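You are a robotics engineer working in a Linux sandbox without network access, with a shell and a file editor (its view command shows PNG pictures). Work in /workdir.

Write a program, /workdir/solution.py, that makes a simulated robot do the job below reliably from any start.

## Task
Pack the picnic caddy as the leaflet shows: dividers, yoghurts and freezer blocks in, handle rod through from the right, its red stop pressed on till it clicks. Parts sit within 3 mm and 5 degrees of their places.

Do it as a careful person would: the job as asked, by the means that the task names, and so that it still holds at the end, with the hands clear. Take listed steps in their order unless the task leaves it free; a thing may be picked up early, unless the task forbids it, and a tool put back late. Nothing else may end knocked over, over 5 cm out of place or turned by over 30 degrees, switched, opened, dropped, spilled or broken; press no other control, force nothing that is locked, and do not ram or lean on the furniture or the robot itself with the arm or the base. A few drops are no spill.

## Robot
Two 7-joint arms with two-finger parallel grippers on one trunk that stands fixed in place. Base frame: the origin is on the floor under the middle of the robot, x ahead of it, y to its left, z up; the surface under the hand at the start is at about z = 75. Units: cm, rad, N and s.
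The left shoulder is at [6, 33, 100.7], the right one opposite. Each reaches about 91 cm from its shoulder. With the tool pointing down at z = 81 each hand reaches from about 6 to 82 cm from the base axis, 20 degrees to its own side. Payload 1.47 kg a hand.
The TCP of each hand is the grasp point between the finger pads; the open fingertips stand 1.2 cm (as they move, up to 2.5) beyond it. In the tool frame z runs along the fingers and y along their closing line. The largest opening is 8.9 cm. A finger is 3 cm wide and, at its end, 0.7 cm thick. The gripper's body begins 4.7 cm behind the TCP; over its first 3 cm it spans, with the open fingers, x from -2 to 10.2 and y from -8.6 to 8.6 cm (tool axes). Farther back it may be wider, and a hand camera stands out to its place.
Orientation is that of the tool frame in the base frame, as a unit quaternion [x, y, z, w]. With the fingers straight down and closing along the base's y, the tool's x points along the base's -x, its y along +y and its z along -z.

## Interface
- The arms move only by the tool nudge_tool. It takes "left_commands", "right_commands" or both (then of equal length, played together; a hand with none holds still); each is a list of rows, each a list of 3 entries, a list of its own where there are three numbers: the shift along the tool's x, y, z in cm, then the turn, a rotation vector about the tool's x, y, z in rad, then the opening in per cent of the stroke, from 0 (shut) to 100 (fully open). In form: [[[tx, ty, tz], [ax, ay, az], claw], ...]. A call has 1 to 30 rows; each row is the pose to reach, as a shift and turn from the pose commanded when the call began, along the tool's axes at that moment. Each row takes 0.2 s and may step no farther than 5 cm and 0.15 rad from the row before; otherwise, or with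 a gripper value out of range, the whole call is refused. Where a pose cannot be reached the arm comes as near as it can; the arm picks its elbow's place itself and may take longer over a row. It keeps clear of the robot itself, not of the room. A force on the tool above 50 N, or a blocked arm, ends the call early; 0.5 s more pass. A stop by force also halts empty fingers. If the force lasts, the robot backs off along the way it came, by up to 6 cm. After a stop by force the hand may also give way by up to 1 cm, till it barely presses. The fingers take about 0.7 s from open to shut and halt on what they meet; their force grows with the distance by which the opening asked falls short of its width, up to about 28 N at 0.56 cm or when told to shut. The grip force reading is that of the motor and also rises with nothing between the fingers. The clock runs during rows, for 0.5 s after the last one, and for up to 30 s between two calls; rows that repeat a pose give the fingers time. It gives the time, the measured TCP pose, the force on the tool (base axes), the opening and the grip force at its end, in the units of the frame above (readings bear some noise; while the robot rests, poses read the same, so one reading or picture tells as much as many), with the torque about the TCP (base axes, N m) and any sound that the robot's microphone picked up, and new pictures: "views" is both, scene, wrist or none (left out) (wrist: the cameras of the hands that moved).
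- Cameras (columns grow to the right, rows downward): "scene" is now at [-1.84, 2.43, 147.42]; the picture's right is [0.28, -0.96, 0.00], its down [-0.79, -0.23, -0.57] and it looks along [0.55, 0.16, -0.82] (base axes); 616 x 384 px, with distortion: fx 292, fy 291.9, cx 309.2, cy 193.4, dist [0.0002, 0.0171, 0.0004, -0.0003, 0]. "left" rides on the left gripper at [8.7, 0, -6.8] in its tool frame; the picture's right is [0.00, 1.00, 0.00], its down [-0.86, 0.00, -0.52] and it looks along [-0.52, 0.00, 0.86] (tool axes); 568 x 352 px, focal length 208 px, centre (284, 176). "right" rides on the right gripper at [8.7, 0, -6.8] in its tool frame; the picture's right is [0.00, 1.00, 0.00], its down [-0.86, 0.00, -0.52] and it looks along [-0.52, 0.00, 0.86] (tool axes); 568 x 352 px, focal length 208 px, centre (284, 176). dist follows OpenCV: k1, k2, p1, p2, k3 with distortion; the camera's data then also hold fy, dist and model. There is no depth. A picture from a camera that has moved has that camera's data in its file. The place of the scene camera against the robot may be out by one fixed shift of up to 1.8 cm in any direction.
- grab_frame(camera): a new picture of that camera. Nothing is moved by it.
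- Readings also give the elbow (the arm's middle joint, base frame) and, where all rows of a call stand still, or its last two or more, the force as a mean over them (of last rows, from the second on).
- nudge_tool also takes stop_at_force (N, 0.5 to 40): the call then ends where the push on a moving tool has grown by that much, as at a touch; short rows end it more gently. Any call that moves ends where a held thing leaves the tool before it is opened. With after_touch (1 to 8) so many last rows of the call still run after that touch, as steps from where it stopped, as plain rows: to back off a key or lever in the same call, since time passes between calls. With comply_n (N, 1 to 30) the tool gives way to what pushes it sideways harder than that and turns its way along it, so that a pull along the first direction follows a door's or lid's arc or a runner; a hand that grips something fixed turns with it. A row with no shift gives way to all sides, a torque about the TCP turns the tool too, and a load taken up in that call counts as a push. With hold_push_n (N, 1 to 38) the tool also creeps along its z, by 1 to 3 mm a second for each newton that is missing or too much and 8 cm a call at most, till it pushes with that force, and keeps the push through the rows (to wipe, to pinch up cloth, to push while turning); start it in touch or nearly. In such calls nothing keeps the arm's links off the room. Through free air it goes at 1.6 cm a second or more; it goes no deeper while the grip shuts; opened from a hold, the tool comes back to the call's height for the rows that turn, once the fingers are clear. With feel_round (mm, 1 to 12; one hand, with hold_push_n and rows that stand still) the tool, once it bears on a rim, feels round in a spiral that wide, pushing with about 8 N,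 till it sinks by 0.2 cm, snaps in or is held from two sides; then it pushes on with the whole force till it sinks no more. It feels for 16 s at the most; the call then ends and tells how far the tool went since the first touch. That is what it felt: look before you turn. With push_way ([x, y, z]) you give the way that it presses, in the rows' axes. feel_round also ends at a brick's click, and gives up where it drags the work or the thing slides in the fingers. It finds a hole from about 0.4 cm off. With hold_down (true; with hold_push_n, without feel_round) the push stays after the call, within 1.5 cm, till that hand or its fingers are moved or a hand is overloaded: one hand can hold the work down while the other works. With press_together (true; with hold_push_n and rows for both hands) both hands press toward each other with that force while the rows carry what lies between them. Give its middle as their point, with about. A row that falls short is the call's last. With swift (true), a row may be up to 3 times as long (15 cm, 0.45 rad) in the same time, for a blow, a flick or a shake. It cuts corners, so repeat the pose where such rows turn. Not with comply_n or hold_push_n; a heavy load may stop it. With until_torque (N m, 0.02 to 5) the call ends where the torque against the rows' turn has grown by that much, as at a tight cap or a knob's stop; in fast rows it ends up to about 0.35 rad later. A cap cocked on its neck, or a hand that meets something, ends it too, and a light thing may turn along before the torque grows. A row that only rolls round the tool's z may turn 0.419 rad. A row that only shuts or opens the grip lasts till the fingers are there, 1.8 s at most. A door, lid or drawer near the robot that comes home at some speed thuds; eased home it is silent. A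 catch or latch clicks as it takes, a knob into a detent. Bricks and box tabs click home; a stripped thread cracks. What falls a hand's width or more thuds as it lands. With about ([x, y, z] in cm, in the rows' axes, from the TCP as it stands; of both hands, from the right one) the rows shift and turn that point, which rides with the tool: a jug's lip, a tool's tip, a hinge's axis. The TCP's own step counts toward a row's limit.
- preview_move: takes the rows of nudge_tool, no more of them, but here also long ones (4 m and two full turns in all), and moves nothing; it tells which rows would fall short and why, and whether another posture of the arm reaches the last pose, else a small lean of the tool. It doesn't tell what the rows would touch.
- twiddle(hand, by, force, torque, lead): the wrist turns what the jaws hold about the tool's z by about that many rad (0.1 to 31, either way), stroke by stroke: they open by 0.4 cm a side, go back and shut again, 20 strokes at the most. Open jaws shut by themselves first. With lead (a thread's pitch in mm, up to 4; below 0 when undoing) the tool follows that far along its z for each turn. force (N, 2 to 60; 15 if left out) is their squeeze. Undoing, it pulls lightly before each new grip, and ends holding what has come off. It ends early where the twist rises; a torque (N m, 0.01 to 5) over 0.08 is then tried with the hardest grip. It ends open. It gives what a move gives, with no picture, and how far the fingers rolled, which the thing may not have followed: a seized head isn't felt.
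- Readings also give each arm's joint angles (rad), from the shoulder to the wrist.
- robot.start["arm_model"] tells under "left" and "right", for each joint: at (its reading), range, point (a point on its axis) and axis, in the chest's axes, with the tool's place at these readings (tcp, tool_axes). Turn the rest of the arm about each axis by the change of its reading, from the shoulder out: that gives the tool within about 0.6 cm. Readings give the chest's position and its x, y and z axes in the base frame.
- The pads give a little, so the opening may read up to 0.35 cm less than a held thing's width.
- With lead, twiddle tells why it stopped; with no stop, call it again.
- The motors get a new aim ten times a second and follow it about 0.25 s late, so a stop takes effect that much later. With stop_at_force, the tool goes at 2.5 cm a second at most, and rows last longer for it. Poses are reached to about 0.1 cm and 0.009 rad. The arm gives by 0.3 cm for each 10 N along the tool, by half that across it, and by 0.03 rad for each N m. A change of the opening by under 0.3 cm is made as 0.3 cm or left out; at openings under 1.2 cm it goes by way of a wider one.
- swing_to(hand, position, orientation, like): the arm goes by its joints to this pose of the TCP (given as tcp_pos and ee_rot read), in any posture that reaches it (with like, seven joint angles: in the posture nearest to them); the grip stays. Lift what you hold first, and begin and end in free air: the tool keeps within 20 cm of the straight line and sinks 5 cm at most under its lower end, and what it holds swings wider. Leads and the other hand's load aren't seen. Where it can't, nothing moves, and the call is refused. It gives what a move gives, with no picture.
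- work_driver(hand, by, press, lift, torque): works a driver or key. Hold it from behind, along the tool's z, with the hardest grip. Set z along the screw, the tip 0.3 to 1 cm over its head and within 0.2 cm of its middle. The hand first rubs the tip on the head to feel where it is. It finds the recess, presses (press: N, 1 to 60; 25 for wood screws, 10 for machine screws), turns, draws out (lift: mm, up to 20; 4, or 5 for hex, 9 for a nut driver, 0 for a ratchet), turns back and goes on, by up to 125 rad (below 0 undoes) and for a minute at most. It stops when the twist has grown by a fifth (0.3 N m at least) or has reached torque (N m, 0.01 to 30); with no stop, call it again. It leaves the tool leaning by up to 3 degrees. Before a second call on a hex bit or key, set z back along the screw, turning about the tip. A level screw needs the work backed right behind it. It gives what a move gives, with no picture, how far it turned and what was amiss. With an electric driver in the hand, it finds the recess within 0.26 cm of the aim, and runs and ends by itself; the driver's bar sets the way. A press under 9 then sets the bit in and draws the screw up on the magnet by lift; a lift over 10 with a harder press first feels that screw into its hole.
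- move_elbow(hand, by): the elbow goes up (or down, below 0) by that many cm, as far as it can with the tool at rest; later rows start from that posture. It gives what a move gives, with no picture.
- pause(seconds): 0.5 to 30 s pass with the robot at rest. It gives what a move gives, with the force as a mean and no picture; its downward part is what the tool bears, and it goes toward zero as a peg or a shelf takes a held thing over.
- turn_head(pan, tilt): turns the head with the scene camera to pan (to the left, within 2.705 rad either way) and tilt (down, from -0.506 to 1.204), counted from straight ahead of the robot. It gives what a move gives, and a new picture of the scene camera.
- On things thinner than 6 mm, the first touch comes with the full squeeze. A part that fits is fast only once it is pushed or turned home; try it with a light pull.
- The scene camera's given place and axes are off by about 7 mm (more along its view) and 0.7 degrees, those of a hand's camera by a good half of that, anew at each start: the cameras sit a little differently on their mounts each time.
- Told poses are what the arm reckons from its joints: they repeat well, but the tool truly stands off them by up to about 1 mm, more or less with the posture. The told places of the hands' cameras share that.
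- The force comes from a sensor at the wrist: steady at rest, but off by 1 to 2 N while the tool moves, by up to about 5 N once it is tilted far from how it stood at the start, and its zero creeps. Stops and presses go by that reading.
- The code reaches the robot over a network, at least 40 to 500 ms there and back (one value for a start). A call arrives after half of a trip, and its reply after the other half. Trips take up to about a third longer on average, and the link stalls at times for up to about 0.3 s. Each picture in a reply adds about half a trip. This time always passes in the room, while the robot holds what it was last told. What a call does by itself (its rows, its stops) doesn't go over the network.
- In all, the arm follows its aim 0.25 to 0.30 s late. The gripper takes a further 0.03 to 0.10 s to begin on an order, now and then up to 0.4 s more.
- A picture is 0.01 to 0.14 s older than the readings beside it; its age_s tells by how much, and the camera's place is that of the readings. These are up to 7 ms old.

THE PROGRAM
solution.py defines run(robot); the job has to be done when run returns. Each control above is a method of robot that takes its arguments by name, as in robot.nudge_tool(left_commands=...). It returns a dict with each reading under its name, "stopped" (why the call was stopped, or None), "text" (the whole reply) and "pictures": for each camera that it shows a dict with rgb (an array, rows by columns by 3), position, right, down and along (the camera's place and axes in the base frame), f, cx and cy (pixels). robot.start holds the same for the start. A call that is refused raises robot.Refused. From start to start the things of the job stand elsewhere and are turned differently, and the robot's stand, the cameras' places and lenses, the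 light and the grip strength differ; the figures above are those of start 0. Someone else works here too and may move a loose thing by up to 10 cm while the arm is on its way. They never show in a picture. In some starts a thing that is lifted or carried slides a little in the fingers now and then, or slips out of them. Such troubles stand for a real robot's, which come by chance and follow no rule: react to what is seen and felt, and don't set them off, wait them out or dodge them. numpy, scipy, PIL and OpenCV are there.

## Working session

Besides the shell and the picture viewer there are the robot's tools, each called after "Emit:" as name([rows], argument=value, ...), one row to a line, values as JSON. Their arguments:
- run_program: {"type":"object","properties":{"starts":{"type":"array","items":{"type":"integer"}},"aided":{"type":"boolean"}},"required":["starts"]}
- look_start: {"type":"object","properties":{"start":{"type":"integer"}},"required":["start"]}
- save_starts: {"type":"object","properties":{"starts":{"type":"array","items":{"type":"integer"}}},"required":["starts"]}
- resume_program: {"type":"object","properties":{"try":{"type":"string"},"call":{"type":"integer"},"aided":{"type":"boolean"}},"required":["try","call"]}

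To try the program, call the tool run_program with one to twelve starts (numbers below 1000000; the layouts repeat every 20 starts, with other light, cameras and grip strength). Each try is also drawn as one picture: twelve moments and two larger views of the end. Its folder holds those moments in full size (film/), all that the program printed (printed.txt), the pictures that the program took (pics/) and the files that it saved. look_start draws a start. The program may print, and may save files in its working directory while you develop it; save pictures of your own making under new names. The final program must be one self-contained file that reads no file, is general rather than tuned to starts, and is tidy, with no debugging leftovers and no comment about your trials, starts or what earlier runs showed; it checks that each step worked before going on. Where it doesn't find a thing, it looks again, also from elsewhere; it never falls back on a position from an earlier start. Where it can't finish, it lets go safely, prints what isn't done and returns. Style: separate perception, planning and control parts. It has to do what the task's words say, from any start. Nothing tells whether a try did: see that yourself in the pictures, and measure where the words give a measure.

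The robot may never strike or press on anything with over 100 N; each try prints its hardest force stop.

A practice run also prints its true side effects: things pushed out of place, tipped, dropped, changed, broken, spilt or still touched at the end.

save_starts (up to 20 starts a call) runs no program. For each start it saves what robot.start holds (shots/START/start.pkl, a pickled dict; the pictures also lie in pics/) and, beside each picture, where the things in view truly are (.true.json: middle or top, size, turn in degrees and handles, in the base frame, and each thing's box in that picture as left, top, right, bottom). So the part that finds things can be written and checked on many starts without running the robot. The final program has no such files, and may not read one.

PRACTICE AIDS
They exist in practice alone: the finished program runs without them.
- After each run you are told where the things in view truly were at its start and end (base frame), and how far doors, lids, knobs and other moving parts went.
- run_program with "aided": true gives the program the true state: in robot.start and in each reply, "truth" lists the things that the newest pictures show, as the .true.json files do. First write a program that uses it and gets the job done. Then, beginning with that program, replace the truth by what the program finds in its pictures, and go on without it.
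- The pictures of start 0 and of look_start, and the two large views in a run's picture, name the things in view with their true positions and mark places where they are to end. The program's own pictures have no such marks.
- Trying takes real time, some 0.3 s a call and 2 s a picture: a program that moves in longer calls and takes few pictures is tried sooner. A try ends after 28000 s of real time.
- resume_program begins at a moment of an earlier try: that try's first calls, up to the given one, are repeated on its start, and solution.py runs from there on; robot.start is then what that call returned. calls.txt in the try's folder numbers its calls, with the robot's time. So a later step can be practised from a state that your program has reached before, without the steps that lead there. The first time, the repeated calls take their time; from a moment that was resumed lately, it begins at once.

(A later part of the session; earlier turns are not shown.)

```bash
cd /workdir; cat src/e_plan.py src/e_ways.py
```

```text
# ======================================================================================
# Planning: reach, clearance and paths
# ======================================================================================

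SHOULDERS = {'left': np.array([6, 33, 100.7]), 'right': np.array([6, -33, 100.7])}
SIDES = {'left': 1, 'right': -1}
OTHER = {'left': 'right', 'right': 'left'}
UPPER_ARM, FOREARM, FOREARM_BEND, WRIST_OFFSET, WRIST_LENGTH = 29.8, 35.1, 0.222, 7.6, 24.7
TABLE_HALF_LENGTH = 62
TOOL_DOWN = pose(matrix=np.diag([-1.0, 1, -1]))


def pointing(position, yaw, pitch=0.0):
    """A tool pose that points down; its camera looks toward yaw, raised by pitch."""
    return shift(*position) @ turn(Z, yaw) @ turn(Y, -pitch) @ TOOL_DOWN


def lean_and_yaw(tool):
    lean = unit(np.cross(-Z, tool[:3, 2])) * np.radians(angle_between(-Z, tool[:3, 2]))
    return lean, yaw_of(rotation(-lean) @ (tool @ TOOL_DOWN)[:3, :3])


def posture(hand, tool):
    """The wrist, the elbow and the last joint's angle, with the elbow on top."""
    along, shoulder = tool[:3, 2], SHOULDERS[hand]
    wrist = flange = tool[:3, 3] - WRIST_LENGTH * along - shoulder
    for _ in range(4):
        stretch, normal = np.linalg.norm(wrist), unit(np.cross(Z, wrist))
        cosine = (stretch ** 2 + FOREARM ** 2 - UPPER_ARM ** 2) / (2 * stretch * FOREARM)
        from_elbow = rotation(normal * np.arccos(np.clip(cosine, -1, 1))) @ unit(wrist)
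        hinge = np.cross(rotation(normal * FOREARM_BEND) @ from_elbow, along)
        hinge = unit(np.sign(hinge @ normal) * hinge + 0.3 * (normal - (normal @ along) * along))
        wrist = flange - WRIST_OFFSET * np.cross(along, hinge)
    roll = SIDES[hand] * np.degrees(np.arctan2(hinge @ tool[:3, 0], -hinge @ tool[:3, 1]))
    return shoulder + wrist, shoulder + wrist - FOREARM * from_elbow, float(roll)


def strain(hand, tool):
    """0 where the arm holds this pose with ease, 1 at the limit of what it should be asked."""
    wrist, _, roll = posture(hand, tool)
    stretch = np.linalg.norm(wrist - SHOULDERS[hand])
    return max(0.0, (stretch - 58) / 5.3, (26 - stretch) / 10, (abs(roll) - 125) / 35)


def bearing(hand, spot):
    return float(np.degrees(np.arctan2(*(np.asarray(spot) - SHOULDERS[hand])[1::-1])))


def within_reach(hand, tool):
    """The pose, drawn in toward the shoulder as far as the arm needs."""
    inward = unit((SHOULDERS[hand] - tool[:3, 3]) * [1, 1, 0])
    options = [moved(tool, way * inward) for way in range(0, 40, 2)]
    return next((option for option in options if strain(hand, option) < 0.75), tool)


def parking_spot(table, hand, aside):
    """A spot over a hand's own side; where the table ends, it goes back toward the robot instead."""
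    x, y, _ = table.trays[HANDS.index(hand)].pose[:3, 3]
    spot = np.array([np.clip(x, 40, 48), SIDES[hand] * max(abs(y) + 8, 35 + aside), TABLE_TOP + 29])
    beyond = max(0.0, abs(apply(inverse(table.frame), spot)[0]) - TABLE_HALF_LENGTH)
    return spot - [min(beyond, 10), SIDES[hand] * beyond, 0]


def limbs(hand, tool, opening, elbow=None):
    """Balls, as rows of x, y, z and radius, that enclose a gripper and its forearm."""
    wrist, planned_elbow, _ = posture(hand, tool)
    elbow = planned_elbow if elbow is None else elbow
    balls = [(8.5, 0, -7.7, 2.9), (4.5, 0, -10, 2), (-1, 0, -10, 5), (0, 0, -17, 5), (0, 0, -WRIST_LENGTH, 5.5)]
    for side in (-1, 1):
        balls += [(0, side * (opening / 2 + 0.3), 0.5, 2.2), (0, side * (2.6 + 0.33 * opening), -5.5, 3.2)]
    balls = np.array(balls)
    balls[:, :3] = apply(tool, balls[:, :3])
    return np.vstack([balls, np.c_[np.linspace(wrist, elbow, 6), np.full(6, 6.0)]])


def gap_between(balls, others):
    distances = np.linalg.norm(balls[:, None, :3] - others[:, :3], axis=2)
    return float((distances - balls[:, 3:] - others[:, 3]).min())


def extent(hand, tools, opening, bodies):
    """Points in the tool frame of a gripper and of whatever it holds."""
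    held = [apply(inverse(tools[hand]) @ body.at(tools), body.shape.skeleton)
            for body in bodies if holder(body) == hand]
    return np.vstack([gripper_shape(round(opening, 1)).skeleton, *held])


def clearance(shape, frame, obstacles, limit=1.5):
    """The gap between a shape at a pose and some resting bodies, counted up to a limit."""
    least = limit
    for body in obstacles:
        relative = inverse(body.at()) @ frame
        for a, b, transform in ((shape, body.shape, relative), (body.shape, shape, inverse(relative))):
            points = apply(transform, a.skeleton)
            points = points[((points > b.low - limit) & (points < b.high + limit)).all(1)]
            if len(points):
                least = min(least, float(b.depth(points).min()))
    return least


def room_for(tool, opening, obstacles, rises=(0, 1.5, 3.5, 6)):
    """The gripper's least gap from the obstacles and the table, on its way down to a pose."""
    shape = gripper_shape(round(opening, 1))
    above_table = apply(tool, shape.skeleton)[:, 2].min() - TABLE_TOP
    return min(above_table + 0.3, *(clearance(shape, moved(tool, rise * Z), obstacles) for rise in rises))


class Skyline:
    """The height that a hand and its load have to keep over each spot of the table."""

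    CELL, CORNER, SIZE = 0.5, np.array([-20.0, -110.0]), (280, 440)
    SIDEWAYS, ABOVE = 2.0, 1.3
    LEAST = TABLE_TOP + 10.3  # a yoghurt may have been put anywhere

    def __init__(self, table):
        solids = [apply(body.at(), corners) for body in table.obstacles() for corners in body.shape.corners]
        heights = np.zeros(self.SIZE, 'f4')
        for corners in sorted(solids, key=lambda corners: corners[:, 2].max()):
            outline = cv2.convexHull(self.cells(corners)[:, ::-1].astype(np.int32))
            cv2.fillConvexPoly(heights, outline, float(corners[:, 2].max()))
        width = 2 * round(self.SIDEWAYS / self.CELL) + 1
        disc = cv2.getStructuringElement(cv2.MORPH_ELLIPSE, (width, width))
        self.heights = np.maximum(cv2.dilate(heights, disc), self.LEAST) + self.ABOVE

    def cells(self, points):
        cells = np.round((np.asarray(points)[..., :2] - self.CORNER) / self.CELL).astype(int)
        return np.clip(cells, 0, np.array(self.SIZE) - 1)

    def lack(self, points):
        """By how much the points would have to rise to be clear."""
        return float((self.heights[tuple(self.cells(points).T)] - points[:, 2]).max())


def line(start, goal, step, turning=None):
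    """Poses from one to another; turning is roughly the change of yaw, if it isn't the least."""
    (lean0, yaw0), (lean1, yaw1) = lean_and_yaw(start), lean_and_yaw(goal)
    sweep = wrap(yaw1 - yaw0) if turning is None else turning + wrap(yaw1 - yaw0 - turning)
    way = goal[:3, 3] - start[:3, 3]
    count = max(np.linalg.norm(way) / step, (np.radians(abs(sweep)) + np.linalg.norm(lean1 - lean0)) / 0.135)
    return [pose(start[:3, 3] + t * way, rotation(lean0 + t * (lean1 - lean0))) @ turn(Z, yaw0 + t * sweep) @ TOOL_DOWN
            for t in np.linspace(0, 1, max(1, int(np.ceil(count))) + 1)[1:]]


def flight(start, goal, turning, points, skyline, bulge, step=4.0):
    """Poses from start to goal: straight up, across above the skyline, and straight down.

    The way across is bent by the bulge.
    """
    across = [start] + line(start, goal, 2.0, turning)
    across = [moved(frame, bulge * np.sin(phase)) for frame, phase in zip(across, np.linspace(0, np.pi, len(across)))]
    heights = np.array([frame[2, 3] + max(0.0, skyline.lack(apply(frame, points))) for frame in across])
    for _ in heights:
        heights[1:-1] = np.maximum(heights[1:-1], np.maximum(heights[2:], heights[:-2]) - 2.0)
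    heights = np.minimum(np.maximum.accumulate(heights), np.maximum.accumulate(heights[::-1])[::-1])
    across = [moved(frame, (height - frame[2, 3]) * Z) for frame, height in zip(across, heights)]
    corners = [across[0], across[0], *across[1:], across[-1], goal]
    poses = [start]
    for corner in corners:
        poses += line(poses[-1], corner, step)
    return thinned(poses, step)


def thinned(poses, step):
    """Drop poses that the rows can skip; a repeated pose stays, as a rest at a corner."""
    result = [poses[0]]
    for here, after in zip(poses[1:], poses[2:]):
        distance, angle = gap(result[-1], after)
        if distance > step + 0.2 or angle > 7.8 or min(gap(here, after)[0], gap(here, result[-1])[0]) < 1e-6:
            result.append(here)
    return result[1:] + [poses[-1]]


def outlooks(eye, target):
    """Tool poses, each with a cost, whose camera sits near the eye and has the target below the fingers."""
    ahead = np.array([-np.sin(0.42), 0, np.cos(0.42)])
    for swing, stretch, rise in product((0, 12, -12), (1, 1.25, 0.8), (0, 5)):
        sight = apply(turn(Z, swing), target - eye) * stretch - rise * Z
        for twist in (0, 20, -20, 40, -40, 60, -60):
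            tool = pointing((0, 0, 0), np.degrees(np.arctan2(sight[1], sight[0])) + twist,
                            angle_between(-Z, sight) - np.degrees(0.42))
            aim = tool[:3, :3] @ ahead
            tool = turn(unit(np.cross(aim, sight)), max(0.0, angle_between(aim, sight) - 15)) @ tool
            cost = abs(twist) / 100 + abs(swing) / 60 + abs(stretch - 1) + rise / 25
            yield cost, moved(tool, target - sight - apply(tool, CAMERA_PLACE))


# ======================================================================================
# Planning: grips
# ======================================================================================

Way = namedtuple('Way', 'hand part grip opening')
TOO_HARD = 4.0
LEAST_OPENING = 1.25


def grips(kind, pitches=(0,)):
    """Tool poses in the frame of a standing part that take it from above.

    Each has a cost, which is higher where it is shallow, off the middle or slanted.
    """
    if 'divider' in kind:
        depths, offsets, yaws = ((0, -0.7), (0.6, 0.5)), (0,) if 'short' in kind else (-2.84, 2.84), (0, 180)
    elif kind == 'freezer block':
        depths, offsets, yaws = ((0, 1.0), (0.6, 2.0), (0.9, 2.7)), (0,), range(0, 360, 90)
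    else:
        depths, offsets, yaws = ((0, 1.8), (0.4, 2.6), (0.9, 3.5)), (0, -0.6, 0.6), range(0, 360, 10)
    back = shift(z=1 - fingertip(WIDTHS[kind]))
    return [(cost + abs(pitch) / 30 + abs(offset) / 3 * ('yoghurt' in kind),
             turn(Z, yaw) @ pointing((offset, 0, height + 1), 0, pitch) @ back)
            for pitch, (cost, height), offset, yaw in product(pitches, depths, offsets, yaws)]


def rod_grip(along, yaw):
    return turn(Y, -90) @ pointing((along, 0, fingertip(WIDTHS['rod']) - 1.2), yaw)


STOP_GRIP = pointing((0.74, 0, 2.4), 0, -45)


def release_opening(kind):
    return max(LEAST_OPENING, WIDTHS[kind] + 0.45)


def overreach(way, tools, out):
    """How far the fingers of a grip lie beyond the part's near side, seen from a direction."""
    pads = apply(way.grip, np.vstack(gripper_corners(way.opening)[:2]))
    points = way.part.shape.skeleton
    points = points[np.abs(apply(inverse(way.grip), points)[:, 0]) < 4]
    out = out @ way.part.at(tools)[:3, :3]
    return float((points @ out).max() - (pads @ out).min())


def effort(hand, tool, rise):
    """The cost of reaching a pose and the one that far above it; the other arm's side costs extra."""
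    most = max(strain(hand, tool), strain(hand, moved(tool, rise * Z)))
    return most + TOO_HARD * (most > 1) + max(0.0, -SIDES[hand] * tool[1, 3] - 10) / 40


def tightness(room):
    return 2 * max(0.0, 0.6 - room) + 2 * TOO_HARD * (room < 0)


def approach(table, part, grip):
    """The cost of the room round a grip, and the opening to come down with."""
    options = []
    for cost, margin in ((0, 1.7), (0.3, 1.0), (0.6, 0.6)):
        opening = max(LEAST_OPENING, WIDTHS[part.kind] + margin)
        options.append((cost + tightness(room_for(part.at() @ grip, opening, table.obstacles(part))), opening))
        if options[-1][0] < cost + 0.3:
            break
    return min(options)


def delivery_effort(table, hand, end):
    """The cost of reaching a pose at the caddy; it is best seen with the camera over the caddy's middle."""
    outward = unit((end[:3, 3] - table.caddy.pose[:3, 3]) * [1, 1, 0]) @ end[:3, 0]
    return effort(hand, end, 12) + 0.1 * (1 + outward)


def plan_pick(table, parts, targets, pitches=(0,)):
    """The cost of the best way to take one of the parts to one of the target poses, and that way."""
    kind, options = parts[0].kind, []
    for hand in HANDS:
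        for cost, grip in grips(kind, pitches):
            picks = sorted((effort(hand, part.at() @ grip, 10), index) for index, part in enumerate(parts))
            options += [(cost + delivery_effort(table, hand, target @ grip), picks, hand, grip, target) for target in targets]
    least, best = np.inf, None
    for cost, picks, hand, grip, target in sorted(options, key=lambda option: option[0] + option[1][0][0]):
        if cost + picks[0][0] >= least:
            break
        cost += tightness(room_for(target @ grip, release_opening(kind), table.obstacles(*parts)))
        for pick, index in picks:
            if cost + pick < least:
                more, opening = approach(table, parts[index], grip)
                if cost + pick + more < least:
                    least, best = cost + pick + more, Way(hand, parts[index], grip, opening)
    if least > 1.6 and pitches == (0,):
        return min((least, best), plan_pick(table, parts, targets, (-12, 12, -24, 24)), key=lambda option: option[0])
    return least, best


def easiest(table, hand, part, options):
    """The cost of the best of several grips on a part, and the way to take it so."""
    ways = []
    for grip in sorted(options, key=lambda grip: effort(hand, part.at() @ grip, 12))[:8]:
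        cost, opening = approach(table, part, grip)
        ways.append((cost + effort(hand, part.at() @ grip, 12), Way(hand, part, grip, opening)))
    return min(ways, key=lambda way: way[0])


def equivalents(kind, place):
    """The poses in which a part is put in its place."""
    return [place @ turn(Z, yaw) for yaw in ((0, 180) if 'divider' in kind else (0,))]


def probing(kind):
    """Slight changes of a divider's aim, the least first: along it, and across it at either end."""
    offsets = sorted(product((0, -0.07, 0.07), repeat=3), key=lambda o: 1.2 * abs(o[0]) + max(map(abs, o[1:])) + abs(o[1] - o[2]) / 2)
    return [flat(along, (a + b) / 2, 0, np.degrees((b - a) / (2 * SHAPES[kind].high[0]))) for along, a, b in offsets]


def halfway_spots(table, part):
    """Free poses for a standing part that both hands reach, each with a cost: on the right tray, or far from the table's edge."""
    span, up = table.half_gap - 4, -part.shape.low[2]
    spots = [(0.3 - y / 8, table.frame @ shift(x, y, up)) for y in (-8, -5, -2, 2) for x in np.linspace(-span, span, 7)]
    spots += [(0, table.trays[1].pose @ shift(x, y, up + TRAY_FLOOR)) for x in (-11.4, -7.6, -3.8) for y in (-4.6, 0, 4.6)]
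    others = [body for body in table.obstacles(part) if body.kind != 'tray']
    return [(cost, spot) for cost, spot in spots if clearance(part.shape, spot, others, 3.0) > 2.2
            and all(any(effort(hand, spot @ grip, 10) < 0.7 for _, grip in grips(part.kind)[:36]) for hand in HANDS)]


def square_place(table):
    """Where the caddy is best worked on: label to the robot, clear of the trays, and near where it is."""
    here = (inverse(table.frame) @ table.caddy.pose)[:2, 3]
    slack = max(0.0, table.half_gap - CADDY_HALF_LENGTH - 2.5)
    way = np.array([np.clip(here[0], -slack, slack), here[1] - 3.5 * (here[1] > 7)]) - here
    return table.frame @ shift(*(here + way * min(1, 4.3 / max(np.linalg.norm(way), 1e-6))))


def stands_square(table):
    here = inverse(table.frame) @ table.caddy.pose
    return abs(yaw_of(here)) < 6 and here[1, 3] < 11.5 and abs(here[0, 3]) < table.half_gap - CADDY_HALF_LENGTH


def plan_turn(table, goal, lift):
    """The best way to carry the caddy by a wall to a pose, and its poses on the way."""
    caddy, obstacles = table.caddy, table.obstacles(table.caddy, *table.trays)
    here, there = (inverse(table.frame) @ frame for frame in (caddy.pose, goal))
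    least = wrap(yaw_of(there) - yaw_of(here))
    options = []
    for sweep in (least, least - np.sign(least) * 360):
        pivot = np.array([0, min(there[1, 3], 6.0)]) if abs(sweep) > 25 else there[:2, 3]
        stations = np.vstack([np.linspace([*here[:2, 3], 0], [*pivot, 0], 5),
                              np.linspace([*pivot, 0], [*pivot, sweep], 2 + int(abs(sweep) / 5)),
                              np.linspace([*pivot, sweep], [*there[:2, 3], sweep], 5)])
        poses = [table.frame @ flat(x, y, lift, yaw_of(here) + yaw) for x, y, yaw in stations]
        cost = abs(sweep) / 360 + tightness(min(clearance(caddy.shape, frame, obstacles) for frame in poses[::2]))
        for hand in HANDS:
            for wall in (FRONT, BACK):
                for yaw in (0, 180):
                    grip = pointing((0, wall * (CADDY_HALF_WIDTH - WIDTHS['caddy'] / 2), WALL_TOP - 0.3), yaw)
                    options.append((cost + max(effort(hand, frame @ grip, 12) for frame in poses[::2]),
                                    Way(hand, caddy, grip, 3.0), poses))
    return min(options, key=lambda option: option[0])
```

```bash
cd /workdir; cat src/f_arms.py src/g_pilot.py
```

```text
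# ======================================================================================
# Control: the arms
# ======================================================================================

class Arms:
    """Moves the hands to poses in the base frame and keeps the latest readings."""

    def __init__(self, robot):
        self.robot, self.state = robot, robot.start
        self.asked = self.openings
        self.clicked = False

    @property
    def tools(self):
        return {hand: pose(self.state[f'{hand}_tcp_pos'], Rotation.from_quat(self.state[f'{hand}_ee_rot']).as_matrix())
                for hand in HANDS}

    @property
    def openings(self):
        return {hand: float(self.state[f'{hand}_opening']) for hand in HANDS}

    @property
    def elbows(self):
        return {hand: np.array(self.state[f'{hand}_elbow'], float) for hand in HANDS}

    def note(self, reply):
        self.state = reply
        self.clicked |= any(word in str(reply.get('heard')) for word in ('snap', 'click'))
        return reply['stopped']

    def rows(self, hand, steps):
        claw = float(np.clip(100 * self.asked[hand] / FULL_OPENING, 0, 100))
        return {f'{hand}_commands': [[step[:3, 3].tolist(), rotvec(step).tolist(), claw] for step in steps]}

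    def send(self, hand, steps, **options):
        """One call, with poses relative to the commanded one; tells why it was stopped, if so."""
        return self.note(self.robot.nudge_tool(**self.rows(hand, steps), **options))

    def advance_both(self, way):
        """Shift both hands by this much along their own x axes, away from their cameras."""
        steps = [shift(x=-part) for part in np.linspace(0, way, 4 + int(abs(way) / 0.3))[1:]]
        return self.note(self.robot.nudge_tool(**self.rows('left', steps), **self.rows('right', steps)))

    def follow(self, hand, poses, **options):
        origin = self.tools[hand]
        poses = line(origin, poses[0], 4.5)[:-1] + poses
        while poses:
            count = 1
            while count < min(30, len(poses)) and gap(origin, poses[count])[1] < 165:
                count += 1
            stopped = self.send(hand, [inverse(origin) @ frame for frame in poses[:count]], **options)
            if stopped:
                return stopped
            origin, poses = poses[count - 1], poses[count:]
        return None

    def go(self, hand, goal, step=2.0):
        """Move in a straight line through free air."""
        self.arrive(hand, goal, self.follow(hand, line(self.tools[hand], goal, step) + [goal]))

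    def arrive(self, hand, goal, stopped):
        distance, angle = gap(self.tools[hand], goal)
        if stopped or distance > 1.0 or angle > 4:
            raise Trouble(f'the {hand} hand fell short by {distance:.1f} cm ({stopped or "out of reach"})')

    def feel(self, hand, goal, force, step=0.15):
        """Move in a straight line till the push has grown by the force; tells whether it did."""
        held = self.holds(hand)
        stopped = self.follow(hand, line(self.tools[hand], goal, step), stop_at_force=force)
        if held and not self.holds(hand) or stopped and 'force' not in stopped:
            raise Trouble(f'the {hand} hand was stopped ({stopped})')
        return bool(stopped)

    def holds(self, hand):
        return self.openings[hand] - self.asked[hand] > 0.12

    def grip(self, hand, opening):
        """Ask for an opening; gives the one that the fingers came to."""
        self.asked[hand] = opening
        self.send(hand, [np.eye(4)] * 2)
        return self.openings[hand]

    def force(self, hand):
        return np.array(self.state[f'{hand}_wrist_force'], float)

    def turning(self, hand, goal):
        """Roughly the change of yaw toward a pose that keeps the last joint within its range."""
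        return SIDES[hand] * (posture(hand, goal)[2] - np.degrees(self.state[f'{hand}_joint angles'][6]))

    def limbs(self, hand):
        return limbs(hand, self.tools[hand], self.openings[hand], self.elbows[hand])

    def raise_elbow(self, hand):
        """Turning the hand swings the elbow out; bring it back on top, away from the room."""
        wanted, elbow = posture(hand, self.tools[hand])[1], self.elbows[hand]
        if np.linalg.norm(elbow - wanted) > 10 and elbow[2] < wanted[2] - 1:
            self.note(self.robot.move_elbow(hand=hand, by=float(wanted[2] - elbow[2] + 1)))

    def travel(self, hand, poses):
        """Follow a long path through free air, minding the elbow on the way."""
        goal = poses[-1]
        while poses:
            start = self.tools[hand]
            count = next((i for i, frame in enumerate(poses[:-6]) if gap(start, frame)[1] > 95), len(poses))
            self.arrive(hand, goal if count == len(poses) else poses[count - 1], self.follow(hand, poses[:count]))
            self.raise_elbow(hand)
            poses = poses[count:]


# ======================================================================================
# Control: moving over the table, looking and handling
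# ======================================================================================

class Pilot(Arms):
    """Moves the hands and what they hold over the table, and keeps the table's state up to date."""

    def __init__(self, robot, table):
        super().__init__(robot)
        self.table = table

    def view(self, camera, pictures):
        return View(camera, pictures[camera], self.table.mounts[camera], self.tools, self.openings, self.elbows)

    def look(self, *cameras):
        return [self.view(camera, self.robot.grab_frame(camera=camera)['pictures']) for camera in cameras]

    def extent(self, hand):
        return extent(hand, self.tools, self.openings[hand], self.table.bodies)

    def above(self, hand, goal):
        """The lowest pose over a goal that is clear of everything."""
        return moved(goal, max(0.0, Skyline(self.table).lack(apply(goal, self.extent(hand)))) * Z)

    def rise(self, hand):
        goal = self.above(hand, self.tools[hand])
        if gap(goal, self.tools[hand])[0] > 0.3:
            self.go(hand, goal)

    def nearness(self, hand, tool):
        """The cost of a pose for how little room it leaves the other arm."""
        return max(0.0, 5 - gap_between(limbs(hand, tool, self.openings[hand]), self.limbs(OTHER[hand]))) / 3

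    def crowded(self, hand, poses):
        """Whether a path would bring the arm too near the other one."""
        gaps = [gap_between(limbs(hand, frame, self.openings[hand]), self.limbs(OTHER[hand]))
                for frame in [self.tools[hand], *poses]]
        return min(gaps) < min(0.5, gaps[0] - 0.3)

    def route(self, hand, goal):
        """The straightest path to a pose that keeps clear of the other arm, if there is any."""
        start, skyline = self.tools[hand], Skyline(self.table)
        away = unit(((start + goal) / 2 - self.tools[OTHER[hand]])[:3, 3] * [1, 1, 0])
        bulges = (0, 5, 10) if self.table.held_by(OTHER[hand]) else (0,)
        paths = (flight(start, goal, self.turning(hand, goal), self.extent(hand), skyline, bulge * away) for bulge in bulges)
        return next((poses for poses in paths if not self.crowded(hand, poses)), None)

    def fly(self, hand, goal, make_way=True):
        """Go to a pose over the top of everything; the other hand makes way if it is free."""
        poses = self.route(hand, goal)
        for aside in (0, 9, 18):
            if not poses and make_way and not self.table.held_by(OTHER[hand]):
                self.park(OTHER[hand], aside, False)
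                poses = self.route(hand, goal)
        if not poses:
            raise Trouble('the arms are in each other\'s way')
        self.travel(hand, poses)
        self.check_hold(hand)

    def park(self, hand, aside=0, make_way=True):
        """Bring a hand up and out to its own side, or by so much farther."""
        spot = parking_spot(self.table, hand, aside)
        if ((spot - self.tools[hand][:3, 3]) * [-(aside > 0), SIDES[hand], 1]).max() > 3:
            self.fly(hand, pointing(spot, bearing(hand, spot) + SIDES[hand] * 120), make_way)

    def watch(self, hand, eye, target):
        """Bring a hand's camera to an eye point and aim it at a target, both in the caddy's frame."""
        options = outlooks(*apply(self.table.caddy.pose, [eye, target]))
        tool = min(options, key=lambda option: option[0] + effort(hand, option[1], 0) + self.nearness(hand, option[1]))[1]
        if gap(self.tools[hand], tool)[0] > 1.5:
            self.fly(hand, tool)

    def circle(self, hand, first, last):
        """Four views in four directions, from over a line of spots."""
        stations = list(zip((50, 140, 230, 310), (12, 0, 12, 0), np.linspace(first, last, 4)))
        views = []
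        for roll, pitch, (x, y, _) in stations[::1 if self.state[f'{hand}_joint angles'][6] < 0 else -1]:
            spot = (max(x, 42), y, TABLE_TOP + 24)
            tool = within_reach(hand, pointing(spot, bearing(hand, spot) + SIDES[hand] * roll, pitch))
            self.fly(hand, self.above(hand, tool))
            views += self.look(hand)
        return views

    def check_hold(self, hand):
        part = self.table.held_by(hand)
        if part and not self.holds(hand):
            raise Trouble(f'the {part.kind} slipped out of the {hand} hand')

    def close_on(self, way, out):
        """With the hand open before a part: go round it, from the given side, and grip it."""
        hand, part, grip, opening = way
        goal, width = part.at(self.tools) @ grip, WIDTHS[part.kind]
        self.go(hand, moved(goal, (overreach(way, self.tools, out) + 0.7) * out))
        if self.feel(hand, goal, 7, 0.4):
            raise Trouble(f'the fingers met something on their way to the {part.kind}')
        if not width - 0.35 < self.grip(hand, width - 0.33 if 'yoghurt' in part.kind else 0) < width + 0.35 or not self.holds(hand):
            self.grip(hand, opening)
            raise Trouble(f'the {part.kind} is not between the fingers')
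        frame = inverse(self.tools[hand]) @ part.at(self.tools)
        part.pose, part.carrier = moved(frame, -(frame @ grip)[1, 3] * Y), hand

    def pick(self, way, lift=2.5):
        hand, part, grip, opening = way
        self.rise(hand)
        self.grip(hand, opening)
        self.fly(hand, moved(part.at() @ grip, (overreach(way, self.tools, Z) + 1.8) * Z))
        self.table.track(self.look(hand), *filter(None, [part.carrier, part]))
        part.origin = part.at()
        self.close_on(way, Z)
        self.go(hand, moved(self.tools[hand], lift * Z), 0.8)
        self.check_hold(hand)

    def take_over(self, part, hand, grip):
        """Take a part that the other hand holds; that one lets go and draws back."""
        giver, way = part.carrier, Way(hand, part, grip, WIDTHS[part.kind] + 1.9)
        goal = part.at(self.tools) @ grip
        self.grip(hand, way.opening)
        self.fly(hand, goal @ shift(z=-overreach(way, self.tools, -goal[:3, 2]) - 1.3))
        self.table.track(self.look(*HANDS), part)
        self.close_on(way, -goal[:3, 2])
        self.grip(giver, self.openings[giver] + 1.9)
        self.go(giver, self.tools[giver] @ shift(z=-4 if part.kind == 'rod' else -6))

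    def let_go(self, part, opening=None, away=None):
        hand = part.carrier
        way = Way(hand, part, inverse(part.pose), opening or release_opening(part.kind))
        self.table.rest(part, part.at(self.tools))
        self.grip(hand, way.opening)
        self.go(hand, moved(self.tools[hand], (overreach(way, self.tools, Z) + 1.8) * Z if away is None else away), 1.0)

    def holding(self, part, place):
        """The tool pose that has a held part at a pose in the caddy's frame."""
        return self.table.caddy.pose @ place @ inverse(part.pose)

    def located(self, part):
        return inverse(self.table.caddy.pose) @ part.at(self.tools)

    def align(self, part, place, across, tolerance, tries):
        """Bring a held part to a pose in the caddy's frame by eye, minding two of the caddy's axes."""
        corners = box(*zip(part.shape.low, part.shape.high))
        for _ in range(tries):
            self.table.track(self.look(*HANDS), self.table.caddy, part)
            error = np.abs(apply(self.located(part), corners) - apply(place, corners))
            if error[:, across].max() < tolerance and error.max() < 0.3:
                return
            self.go(part.carrier, self.holding(part, place), 1.0)

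    def set_down(self, part, frame):
        """Lower a held part onto whatever bears it at a pose in the base frame."""
        hand, goal = part.carrier, frame @ inverse(part.pose)
        self.go(hand, moved(goal, (self.tools[hand][2, 3] - goal[2, 3]) * Z), 1.0)
        early = self.tools[hand][2, 3] > goal[2, 3] + 1.3 and self.feel(hand, moved(goal, 1.0 * Z), 5, 0.5)
        if not early:
            self.feel(hand, moved(goal, -1.0 * Z), 4, 0.12)
        if self.tools[hand][2, 3] - goal[2, 3] > 2.0:
            raise Trouble(f'the {part.kind} met something on its way down')
        part.pose = inverse(self.tools[hand]) @ frame
```

```bash
cd /workdir; cat src/h_job.py
```

```text
# ======================================================================================
# The job
# ======================================================================================

ATTEMPTS = 6
LEVEL, ACROSS_THE_ROD = [0, 1], [1, 2]
GOOD_FIT = 0.65


class Job:
    """The leaflet's steps. Each can be taken up again from whatever state the table is in."""

    def __init__(self, robot):
        self.table = Table()
        self.pilot = Pilot(robot, self.table)

    def steps(self):
        return ([('find the kit', self.survey), ('turn the label to the front', self.square_caddy)]
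                + [(f'put in the {kind}', partial(self.put_divider, kind, place)) for kind, place in DIVIDERS]
                + [(f'put in the {kind}', partial(self.put_item, kind, place)) for kind, place in ITEMS]
                + [('check the packing', self.inspect), ('thread the rod', self.put_rod),
                   ('press the stop on', self.put_stop)])

    def do(self):
        """Take the steps in order; gives the names of those that aren't done."""
        steps = self.steps()
        while steps and self.attempt(*steps[0]):
            steps.pop(0)
        self.finish()
        return [name for name, _ in steps]

    def attempt(self, name, step):
        for count in range(ATTEMPTS):
            try:
                if count:
                    self.recover()
                step()
                return True
            except (Trouble, self.pilot.robot.Refused) as trouble:
                print(f'{name}: {trouble}')
        return False

    def survey(self):
        pilot, table = self.pilot, self.table
        views = pilot.look('scene', *HANDS)
        for view in views:
            balance_white(view)
        table.sketch(views)
        views = []
        for hand, tray, shares in (('right', 1, (0.0, 0.3)), ('left', 0, (0.15, 0.65))):
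            spot = table.trays[tray].pose[:3, 3]
            views += pilot.circle(hand, *(spot + share * (table.caddy.pose[:3, 3] - spot) for share in shares))
            pilot.park(hand)
        table.calibrate(views, *pilot.look('scene'))

    def recover(self):
        """After trouble: see what the hands still hold, raise them, and find whatever has moved."""
        pilot, table = self.pilot, self.table
        if not table.parts:
            return
        for hand in HANDS:
            part = table.held_by(hand)
            if part and not pilot.holds(hand):
                table.forget(part, pilot.tools)
        for hand in HANDS:
            if not self.threaded(table.held_by(hand)):
                pilot.rise(hand)
        table.review(pilot.look('scene', *HANDS))
        self.search()

    def threaded(self, part):
        """Whether a part is the rod, and sticks in the right gable."""
        if not part or part.kind != 'rod':
            return False
        hole = apply(inverse(self.pilot.located(part)), (GABLE_INSIDE + 0.3, 0, HOLE_HEIGHT))
        return np.hypot(*hole[:2]) < 0.8 and ROD_TIP - 0.3 < hole[2] < ROD_END

    def search(self):
        """Look for missing parts: first where they were last seen, then all over the table."""
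        pilot, table = self.pilot, self.table
        free = [hand for hand in HANDS if not table.held_by(hand)]
        for spot in table.clues + [body.pose[:3, 3] for body in (table.caddy, *table.trays)]:
            if table.missing():
                hand = min(free, key=lambda hand: np.linalg.norm(spot - SHOULDERS[hand]))
                views = pilot.circle(hand, spot, spot)
                table.review(views)
                table.add_missing(views)
                table.add_missing(views, fallen=True)
        table.clues = []

    def square_caddy(self):
        pilot, table, caddy = self.pilot, self.table, self.table.caddy
        if stands_square(table):
            return
        goal = square_place(table)
        cost, way, poses = plan_turn(table, goal, 2.8)
        if cost > TOO_HARD:
            raise Trouble('no hand can turn the caddy')
        pilot.park(OTHER[way.hand])
        pilot.pick(way, 2.8)
        pilot.travel(way.hand, thinned([pilot.tools[way.hand]] + [frame @ way.grip for frame in poses], 2.0))
        pilot.set_down(caddy, goal)
        caddy.pose, caddy.carrier = goal, None
        pilot.grip(way.hand, way.opening)
        pilot.rise(way.hand)
        table.track(pilot.look(way.hand, 'scene'), caddy)

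    def spare(self, kind):
        """The parts of a kind to choose from: one that has strayed from the trays goes first."""
        if not self.table.spare(kind):
            self.search()
        parts = self.table.spare(kind)
        if not parts:
            raise Trouble(f'no {kind} was found')
        return [part for part in parts if floor_under(part.at(), self.table.trays) == TABLE_TOP] or parts

    def fetch(self, kind, place):
        """Get a part into a hand that reaches its place; gives the part, and its pose in that place."""
        pilot, table = self.pilot, self.table
        places = equivalents(kind, place)
        part = next((part for part in table.of_kind(kind) if holder(part)), None)
        if not part:
            targets = [table.caddy.pose @ place for place in places]
            cost, way = plan_pick(table, self.spare(kind), targets)
            if cost > TOO_HARD and 'divider' not in kind:
                cost, way = plan_pick(table, [self.bring_halfway(kind)], targets)
            if cost > 2 * TOO_HARD:
                raise Trouble(f'there is no way to take the {kind} to its place')
            if 'divider' not in kind:
                pilot.park(OTHER[way.hand])
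            pilot.pick(way)
            part = way.part
        return part, min(places, key=lambda place: delivery_effort(table, part.carrier, pilot.holding(part, place)))

    def bring_halfway(self, kind):
        """Set a part down where the other hand can take it on."""
        pilot, table = self.pilot, self.table
        parts = self.spare(kind)
        spots = halfway_spots(table, parts[0])
        if not spots:
            raise Trouble(f'there is no room to hand the {kind} over')
        least = min(cost for cost, _ in spots)
        spots = [spot for cost, spot in spots if cost < least + 0.4]
        hand, part, _, _ = way = plan_pick(table, parts, spots)[1]
        pilot.park(OTHER[hand])
        pilot.pick(way)
        spot = min(spots, key=lambda spot: effort(hand, spot @ way.grip, 10)
                   + tightness(room_for(spot @ way.grip, way.opening, table.obstacles())))
        pilot.fly(hand, pilot.above(hand, spot @ inverse(part.pose)))
        pilot.set_down(part, spot)
        pilot.let_go(part)
        return part

    def put_divider(self, kind, place):
        pilot, table = self.pilot, self.table
        if table.seated(kind, place, 1):
            return
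        part, place = self.fetch(kind, place)
        hand, hover = part.carrier, shift(z=WALL_TOP - FLOOR_TOP + 0.35) @ place
        pilot.fly(hand, pilot.above(hand, pilot.holding(part, place @ turn(Z, 18 * (kind == 'long divider')))))
        x = place[0, 3] + 2.0 * SIDES[hand] * (kind == 'long divider')
        pilot.watch(OTHER[hand], (x + 19 * SIDES[hand], -19, 25), (x, 0, 6))
        table.track(pilot.look(*HANDS), table.caddy, part)
        # The long divider only just fits between the gables: it goes down askew and is turned square below.
        near = shift(z=0.9) @ hover @ turn(Z, 18 * (kind == 'long divider'))
        if pilot.feel(hand, pilot.holding(part, near), 6, 0.5):
            raise Trouble('it met something over the caddy')
        if kind == 'long divider':
            pilot.align(part, near, LEVEL, 0.15, 1)
            pilot.feel(hand, pilot.holding(part, hover), 6, 0.5)
        if not any(self.slide_in(part, hover @ change, place) for change in probing(kind)[:15]):
            raise Trouble('it does not go into its grooves')
        pilot.let_go(part)
        part.pose = place
        table.track(pilot.look(*HANDS), table.caddy, part)
        if not table.seated(kind, place, 1):
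            raise Trouble('it does not sit in its place')

    def slide_in(self, part, aim, place):
        """Lower a divider from a pose over its grooves; if it meets something, raise it again and tell so."""
        pilot, hand = self.pilot, part.carrier
        pilot.align(part, aim, LEVEL, 0.05, 3)
        top, floor = pilot.tools[hand], pilot.holding(part, place)[2, 3]
        bottom = moved(top, (floor - 0.4 - top[2, 3]) * Z)
        if not pilot.feel(hand, moved(top, -0.95 * Z), 3, 0.08):
            pilot.feel(hand, bottom, 5, 0.17)
        if 0.3 < pilot.tools[hand][2, 3] - floor < 2.0:
            pilot.feel(hand, bottom, 12, 0.12)
        if pilot.tools[hand][2, 3] - floor < 0.3:
            return True
        pilot.go(hand, top, 0.5)
        return False

    def put_item(self, kind, place):
        pilot, table = self.pilot, self.table
        if not table.seated(kind, place, 4):
            part, place = self.fetch(kind, place)
            hand, before = part.carrier, part.pose
            pilot.fly(hand, pilot.above(hand, pilot.holding(part, place)))
            table.track(pilot.look(hand), table.caddy, part)
            ends = [part.shape.low * Z, part.shape.high * Z]
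            if np.abs(apply(before, ends) - apply(part.pose, ends)).max() < 0.3:
                part.pose = before
            else:
                pilot.watch(OTHER[hand], place[:3, 3] + (19 * SIDES[hand], -19, 22), place[:3, 3] + 11 * Z)
                table.track(pilot.look(*HANDS), part)
                pilot.go(hand, pilot.above(hand, pilot.holding(part, place)))
            self.stand_in(part, place)
        for _ in range(3):
            if table.seated(kind, place, GOOD_FIT):
                return
            part = table.seated(kind, place, 4)
            if not part:
                raise Trouble('it does not stand in its compartment')
            way = plan_pick(table, [part], [table.caddy.pose @ place])[1]
            pilot.pick(way, 0.6)
            self.stand_in(part, place)
        if not table.seated(kind, place, 1):
            raise Trouble('it does not stand in the middle of its compartment')

    def stand_in(self, part, place):
        pilot, hand = self.pilot, part.carrier
        pilot.set_down(part, self.table.caddy.pose @ place)
        pilot.let_go(part)
        self.table.track(pilot.look(hand), self.table.caddy, part)

    def inspect(self):
        """Look at the packed caddy from all sides, and put right whatever is off its place."""
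        pilot, table = self.pilot, self.table
        middle = table.caddy.pose[:3, 3]
        hand = min(HANDS, key=lambda hand: np.linalg.norm(middle - SHOULDERS[hand]))
        for _ in range(3):
            pilot.park(OTHER[hand])
            table.review(pilot.circle(hand, middle, middle))
            if all(table.seated(kind, place, GOOD_FIT) for kind, place in ITEMS):
                return
            for kind, place in ITEMS:
                self.put_item(kind, place)

    def put_rod(self):
        """The right hand starts the rod; the left takes it on between the gables and brings it home."""
        pilot, table, caddy = self.pilot, self.table, self.table.caddy
        if table.seated('rod', ROD_HOME, 1.3):
            return
        rod = next(filter(holder, table.of_kind('rod')), None) or self.spare('rod')[0]
        if not self.threaded(rod):
            self.fetch_rod(rod)
            pilot.fly('right', pilot.holding(rod, rod_place(CADDY_HALF_LENGTH + 3)))
            pilot.watch('left', (11, -18, 28), (15, 0, 13))
            self.thread(rod, CADDY_HALF_LENGTH, CADDY_HALF_LENGTH - 3)
        if rod.carrier == 'right':
            pilot.align(rod, rod_place(self.tip(rod)), ACROSS_THE_ROD, 0.15, 1)
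            onward = rod_place(CADDY_HALF_LENGTH + 2.7 + ROD_TIP - inverse(rod.pose)[2, 3])
            grip = rod_grip(ROD_TIP + 4.5, 0)
            pilot.fly('left', pilot.above('left', caddy.pose @ shift(-4, 0, 4) @ onward @ grip))
            pilot.feel('right', pilot.holding(rod, onward), 9, 0.5)
            pilot.take_over(rod, 'left', grip)
        pilot.watch('right', (12, -21, 24), (-5, 0, 12))
        self.thread(rod, -GABLE_INSIDE, ROD_HOME[0, 3] + ROD_TIP - 0.5)
        pilot.let_go(rod, WIDTHS['rod'] + 1.5)
        table.track(pilot.look(*HANDS), caddy, rod)
        if not table.seated('rod', ROD_HOME, 1.3):
            raise Trouble('it is not all the way in')

    def fetch_rod(self, rod):
        """Get the rod into the right hand, by way of the left one if need be."""
        pilot, table, caddy = self.pilot, self.table, self.table.caddy
        if not holder(rod):
            way = min(easiest(table, 'right', rod, [rod_grip(5.5, 180)]), easiest(table, 'left', rod, [rod_grip(-4.5, 0)]),
                      key=lambda option: option[0] + 0.3 * (option[1].hand == 'left'))[1]
            pilot.park(OTHER[way.hand])
            pilot.pick(way)
        if rod.carrier == 'left':
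            meeting = caddy.pose @ shift(2 + max(0, caddy.pose[1, 3] - 15), -4, 20) @ turn(Y, 90)
            pilot.fly('left', pilot.above('left', meeting @ inverse(rod.pose)))
            pilot.take_over(rod, 'right', rod_grip(ROD_NECK - 1.8, 180))

    def tip(self, rod):
        return apply(self.pilot.located(rod), ROD_TIP * Z)[0]

    def thread(self, rod, face, end):
        """Bring the rod's tip through the hole in a gable's face, toward an end; both are given by their x."""
        pilot, hand = self.pilot, rod.carrier
        for _ in range(4):
            pilot.align(rod, rod_place(face + 0.6), ACROSS_THE_ROD, 0.1, 4)
            pilot.feel(hand, pilot.holding(rod, rod_place(end)), 5, 0.17)
            if self.tip(rod) < end + 0.9:
                return
            pilot.go(hand, pilot.holding(rod, rod_place(face + 0.6)), 0.5)
        raise Trouble('its tip does not go through the hole')

    def put_stop(self):
        """The left hand sets the stop on the rod's tip and presses it on; the right backs the rod."""
        pilot, table = self.pilot, self.table
        stop = table.seated('stop', STOP_HOME, 4) or self.fetch_stop()
        if holder(stop):
            pilot.fly('left', pilot.holding(stop, stop_place(4)))
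            pilot.watch('right', (-3, -20, 23), (-14, 0, 13))
            pilot.align(stop, stop_place(2.5), ACROSS_THE_ROD, 0.1, 3)
        self.bear_on('right', table.of_kind('rod')[0].pose[0, 3] + ROD_END)
        if holder(stop):
            self.start_stop(stop)
        self.bear_on('left', stop.shape.high[2] - stop.pose[0, 3])
        self.press()

    def fetch_stop(self):
        stop = self.table.held_by('left')
        if not stop:
            stop = self.spare('stop')[0]
            way = easiest(self.table, 'left', stop, [turn(Z, yaw) @ STOP_GRIP for yaw in range(0, 360, 15)])[1]
            stop.pose = stop.pose @ way.grip @ inverse(STOP_GRIP)
            self.pilot.pick(way._replace(grip=STOP_GRIP))
        return stop

    def start_stop(self, stop):
        """Slide the stop over the rod's tip, up to its catch, and leave it there."""
        pilot = self.pilot
        for _ in range(4):
            pilot.align(stop, stop_place(1.6), ACROSS_THE_ROD, 0.06, 3)
            met = pilot.feel('left', pilot.holding(stop, stop_place(-1.2)), 6, 0.12)
            if met and pilot.located(stop)[0, 3] > STOP_HOME[0, 3] - 0.45:
                pilot.let_go(stop, WIDTHS['stop'] + 1.5, -4 * self.table.caddy.pose[:3, 0] + 2 * Z)
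                stop.pose = STOP_HOME
                return
            pilot.go('left', pilot.holding(stop, stop_place(1.6)), 0.5)
        raise Trouble('it does not go onto the rod')

    def bear_on(self, hand, distance):
        """Set the side of the shut fingers against the end of the handle that is this far from the middle."""
        pilot, side = self.pilot, -SIDES[hand]
        touch = self.table.caddy.pose @ pointing((side * (distance + PAD_HALF_WIDTH), 0, HOLE_HEIGHT + 1.0), 90 + 90 * side)
        pilot.grip(hand, 0)
        pilot.fly(hand, touch @ shift(1.5))
        if not pilot.feel(hand, touch @ shift(-0.8), 2.5, 0.1):
            raise Trouble(f'the {hand} hand does not meet the end of the handle')

    def press(self):
        """Press stop and rod together between the hands till the stop clicks."""
        pilot, way = self.pilot, 0.0
        pilot.clicked = False
        while not pilot.clicked and way < 3.5 and max(np.linalg.norm(pilot.force(hand)) for hand in HANDS) < 41:
            if pilot.advance_both(0.15):
                way = 0.0
                break
            way += 0.15
        pilot.advance_both(-way - 1.2)
        if not pilot.clicked:
            raise Trouble('it did not click')

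    def finish(self):
        """Put down whatever is still held, and take the hands away."""
        for action, hand in product((self.put_back, self.drop_off, self.withdraw), HANDS):
            try:
                action(hand)
            except (Trouble, self.pilot.robot.Refused) as trouble:
                print(f'clearing up: {trouble}')

    def put_back(self, hand):
        pilot, part = self.pilot, self.table.held_by(hand)
        if part and pilot.holds(hand) and not self.threaded(part):
            pilot.fly(hand, pilot.above(hand, part.origin @ inverse(part.pose)))
            pilot.set_down(part, part.origin)
            pilot.let_go(part)

    def drop_off(self, hand):
        """Lower what could not be put back till something bears it, and let go."""
        pilot, part = self.pilot, self.table.held_by(hand)
        if part:
            if pilot.holds(hand):
                pilot.feel(hand, moved(pilot.tools[hand], (TABLE_TOP - pilot.tools[hand][2, 3]) * Z), 4, 0.3)
            pilot.let_go(part)

    def withdraw(self, hand):
        if self.table.trays and not self.table.held_by(hand):
            self.pilot.park(hand)


def run(robot):
    undone = Job(robot).do()
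    print('Not done: ' + '; '.join(undone) if undone else 'The caddy is packed.')
```

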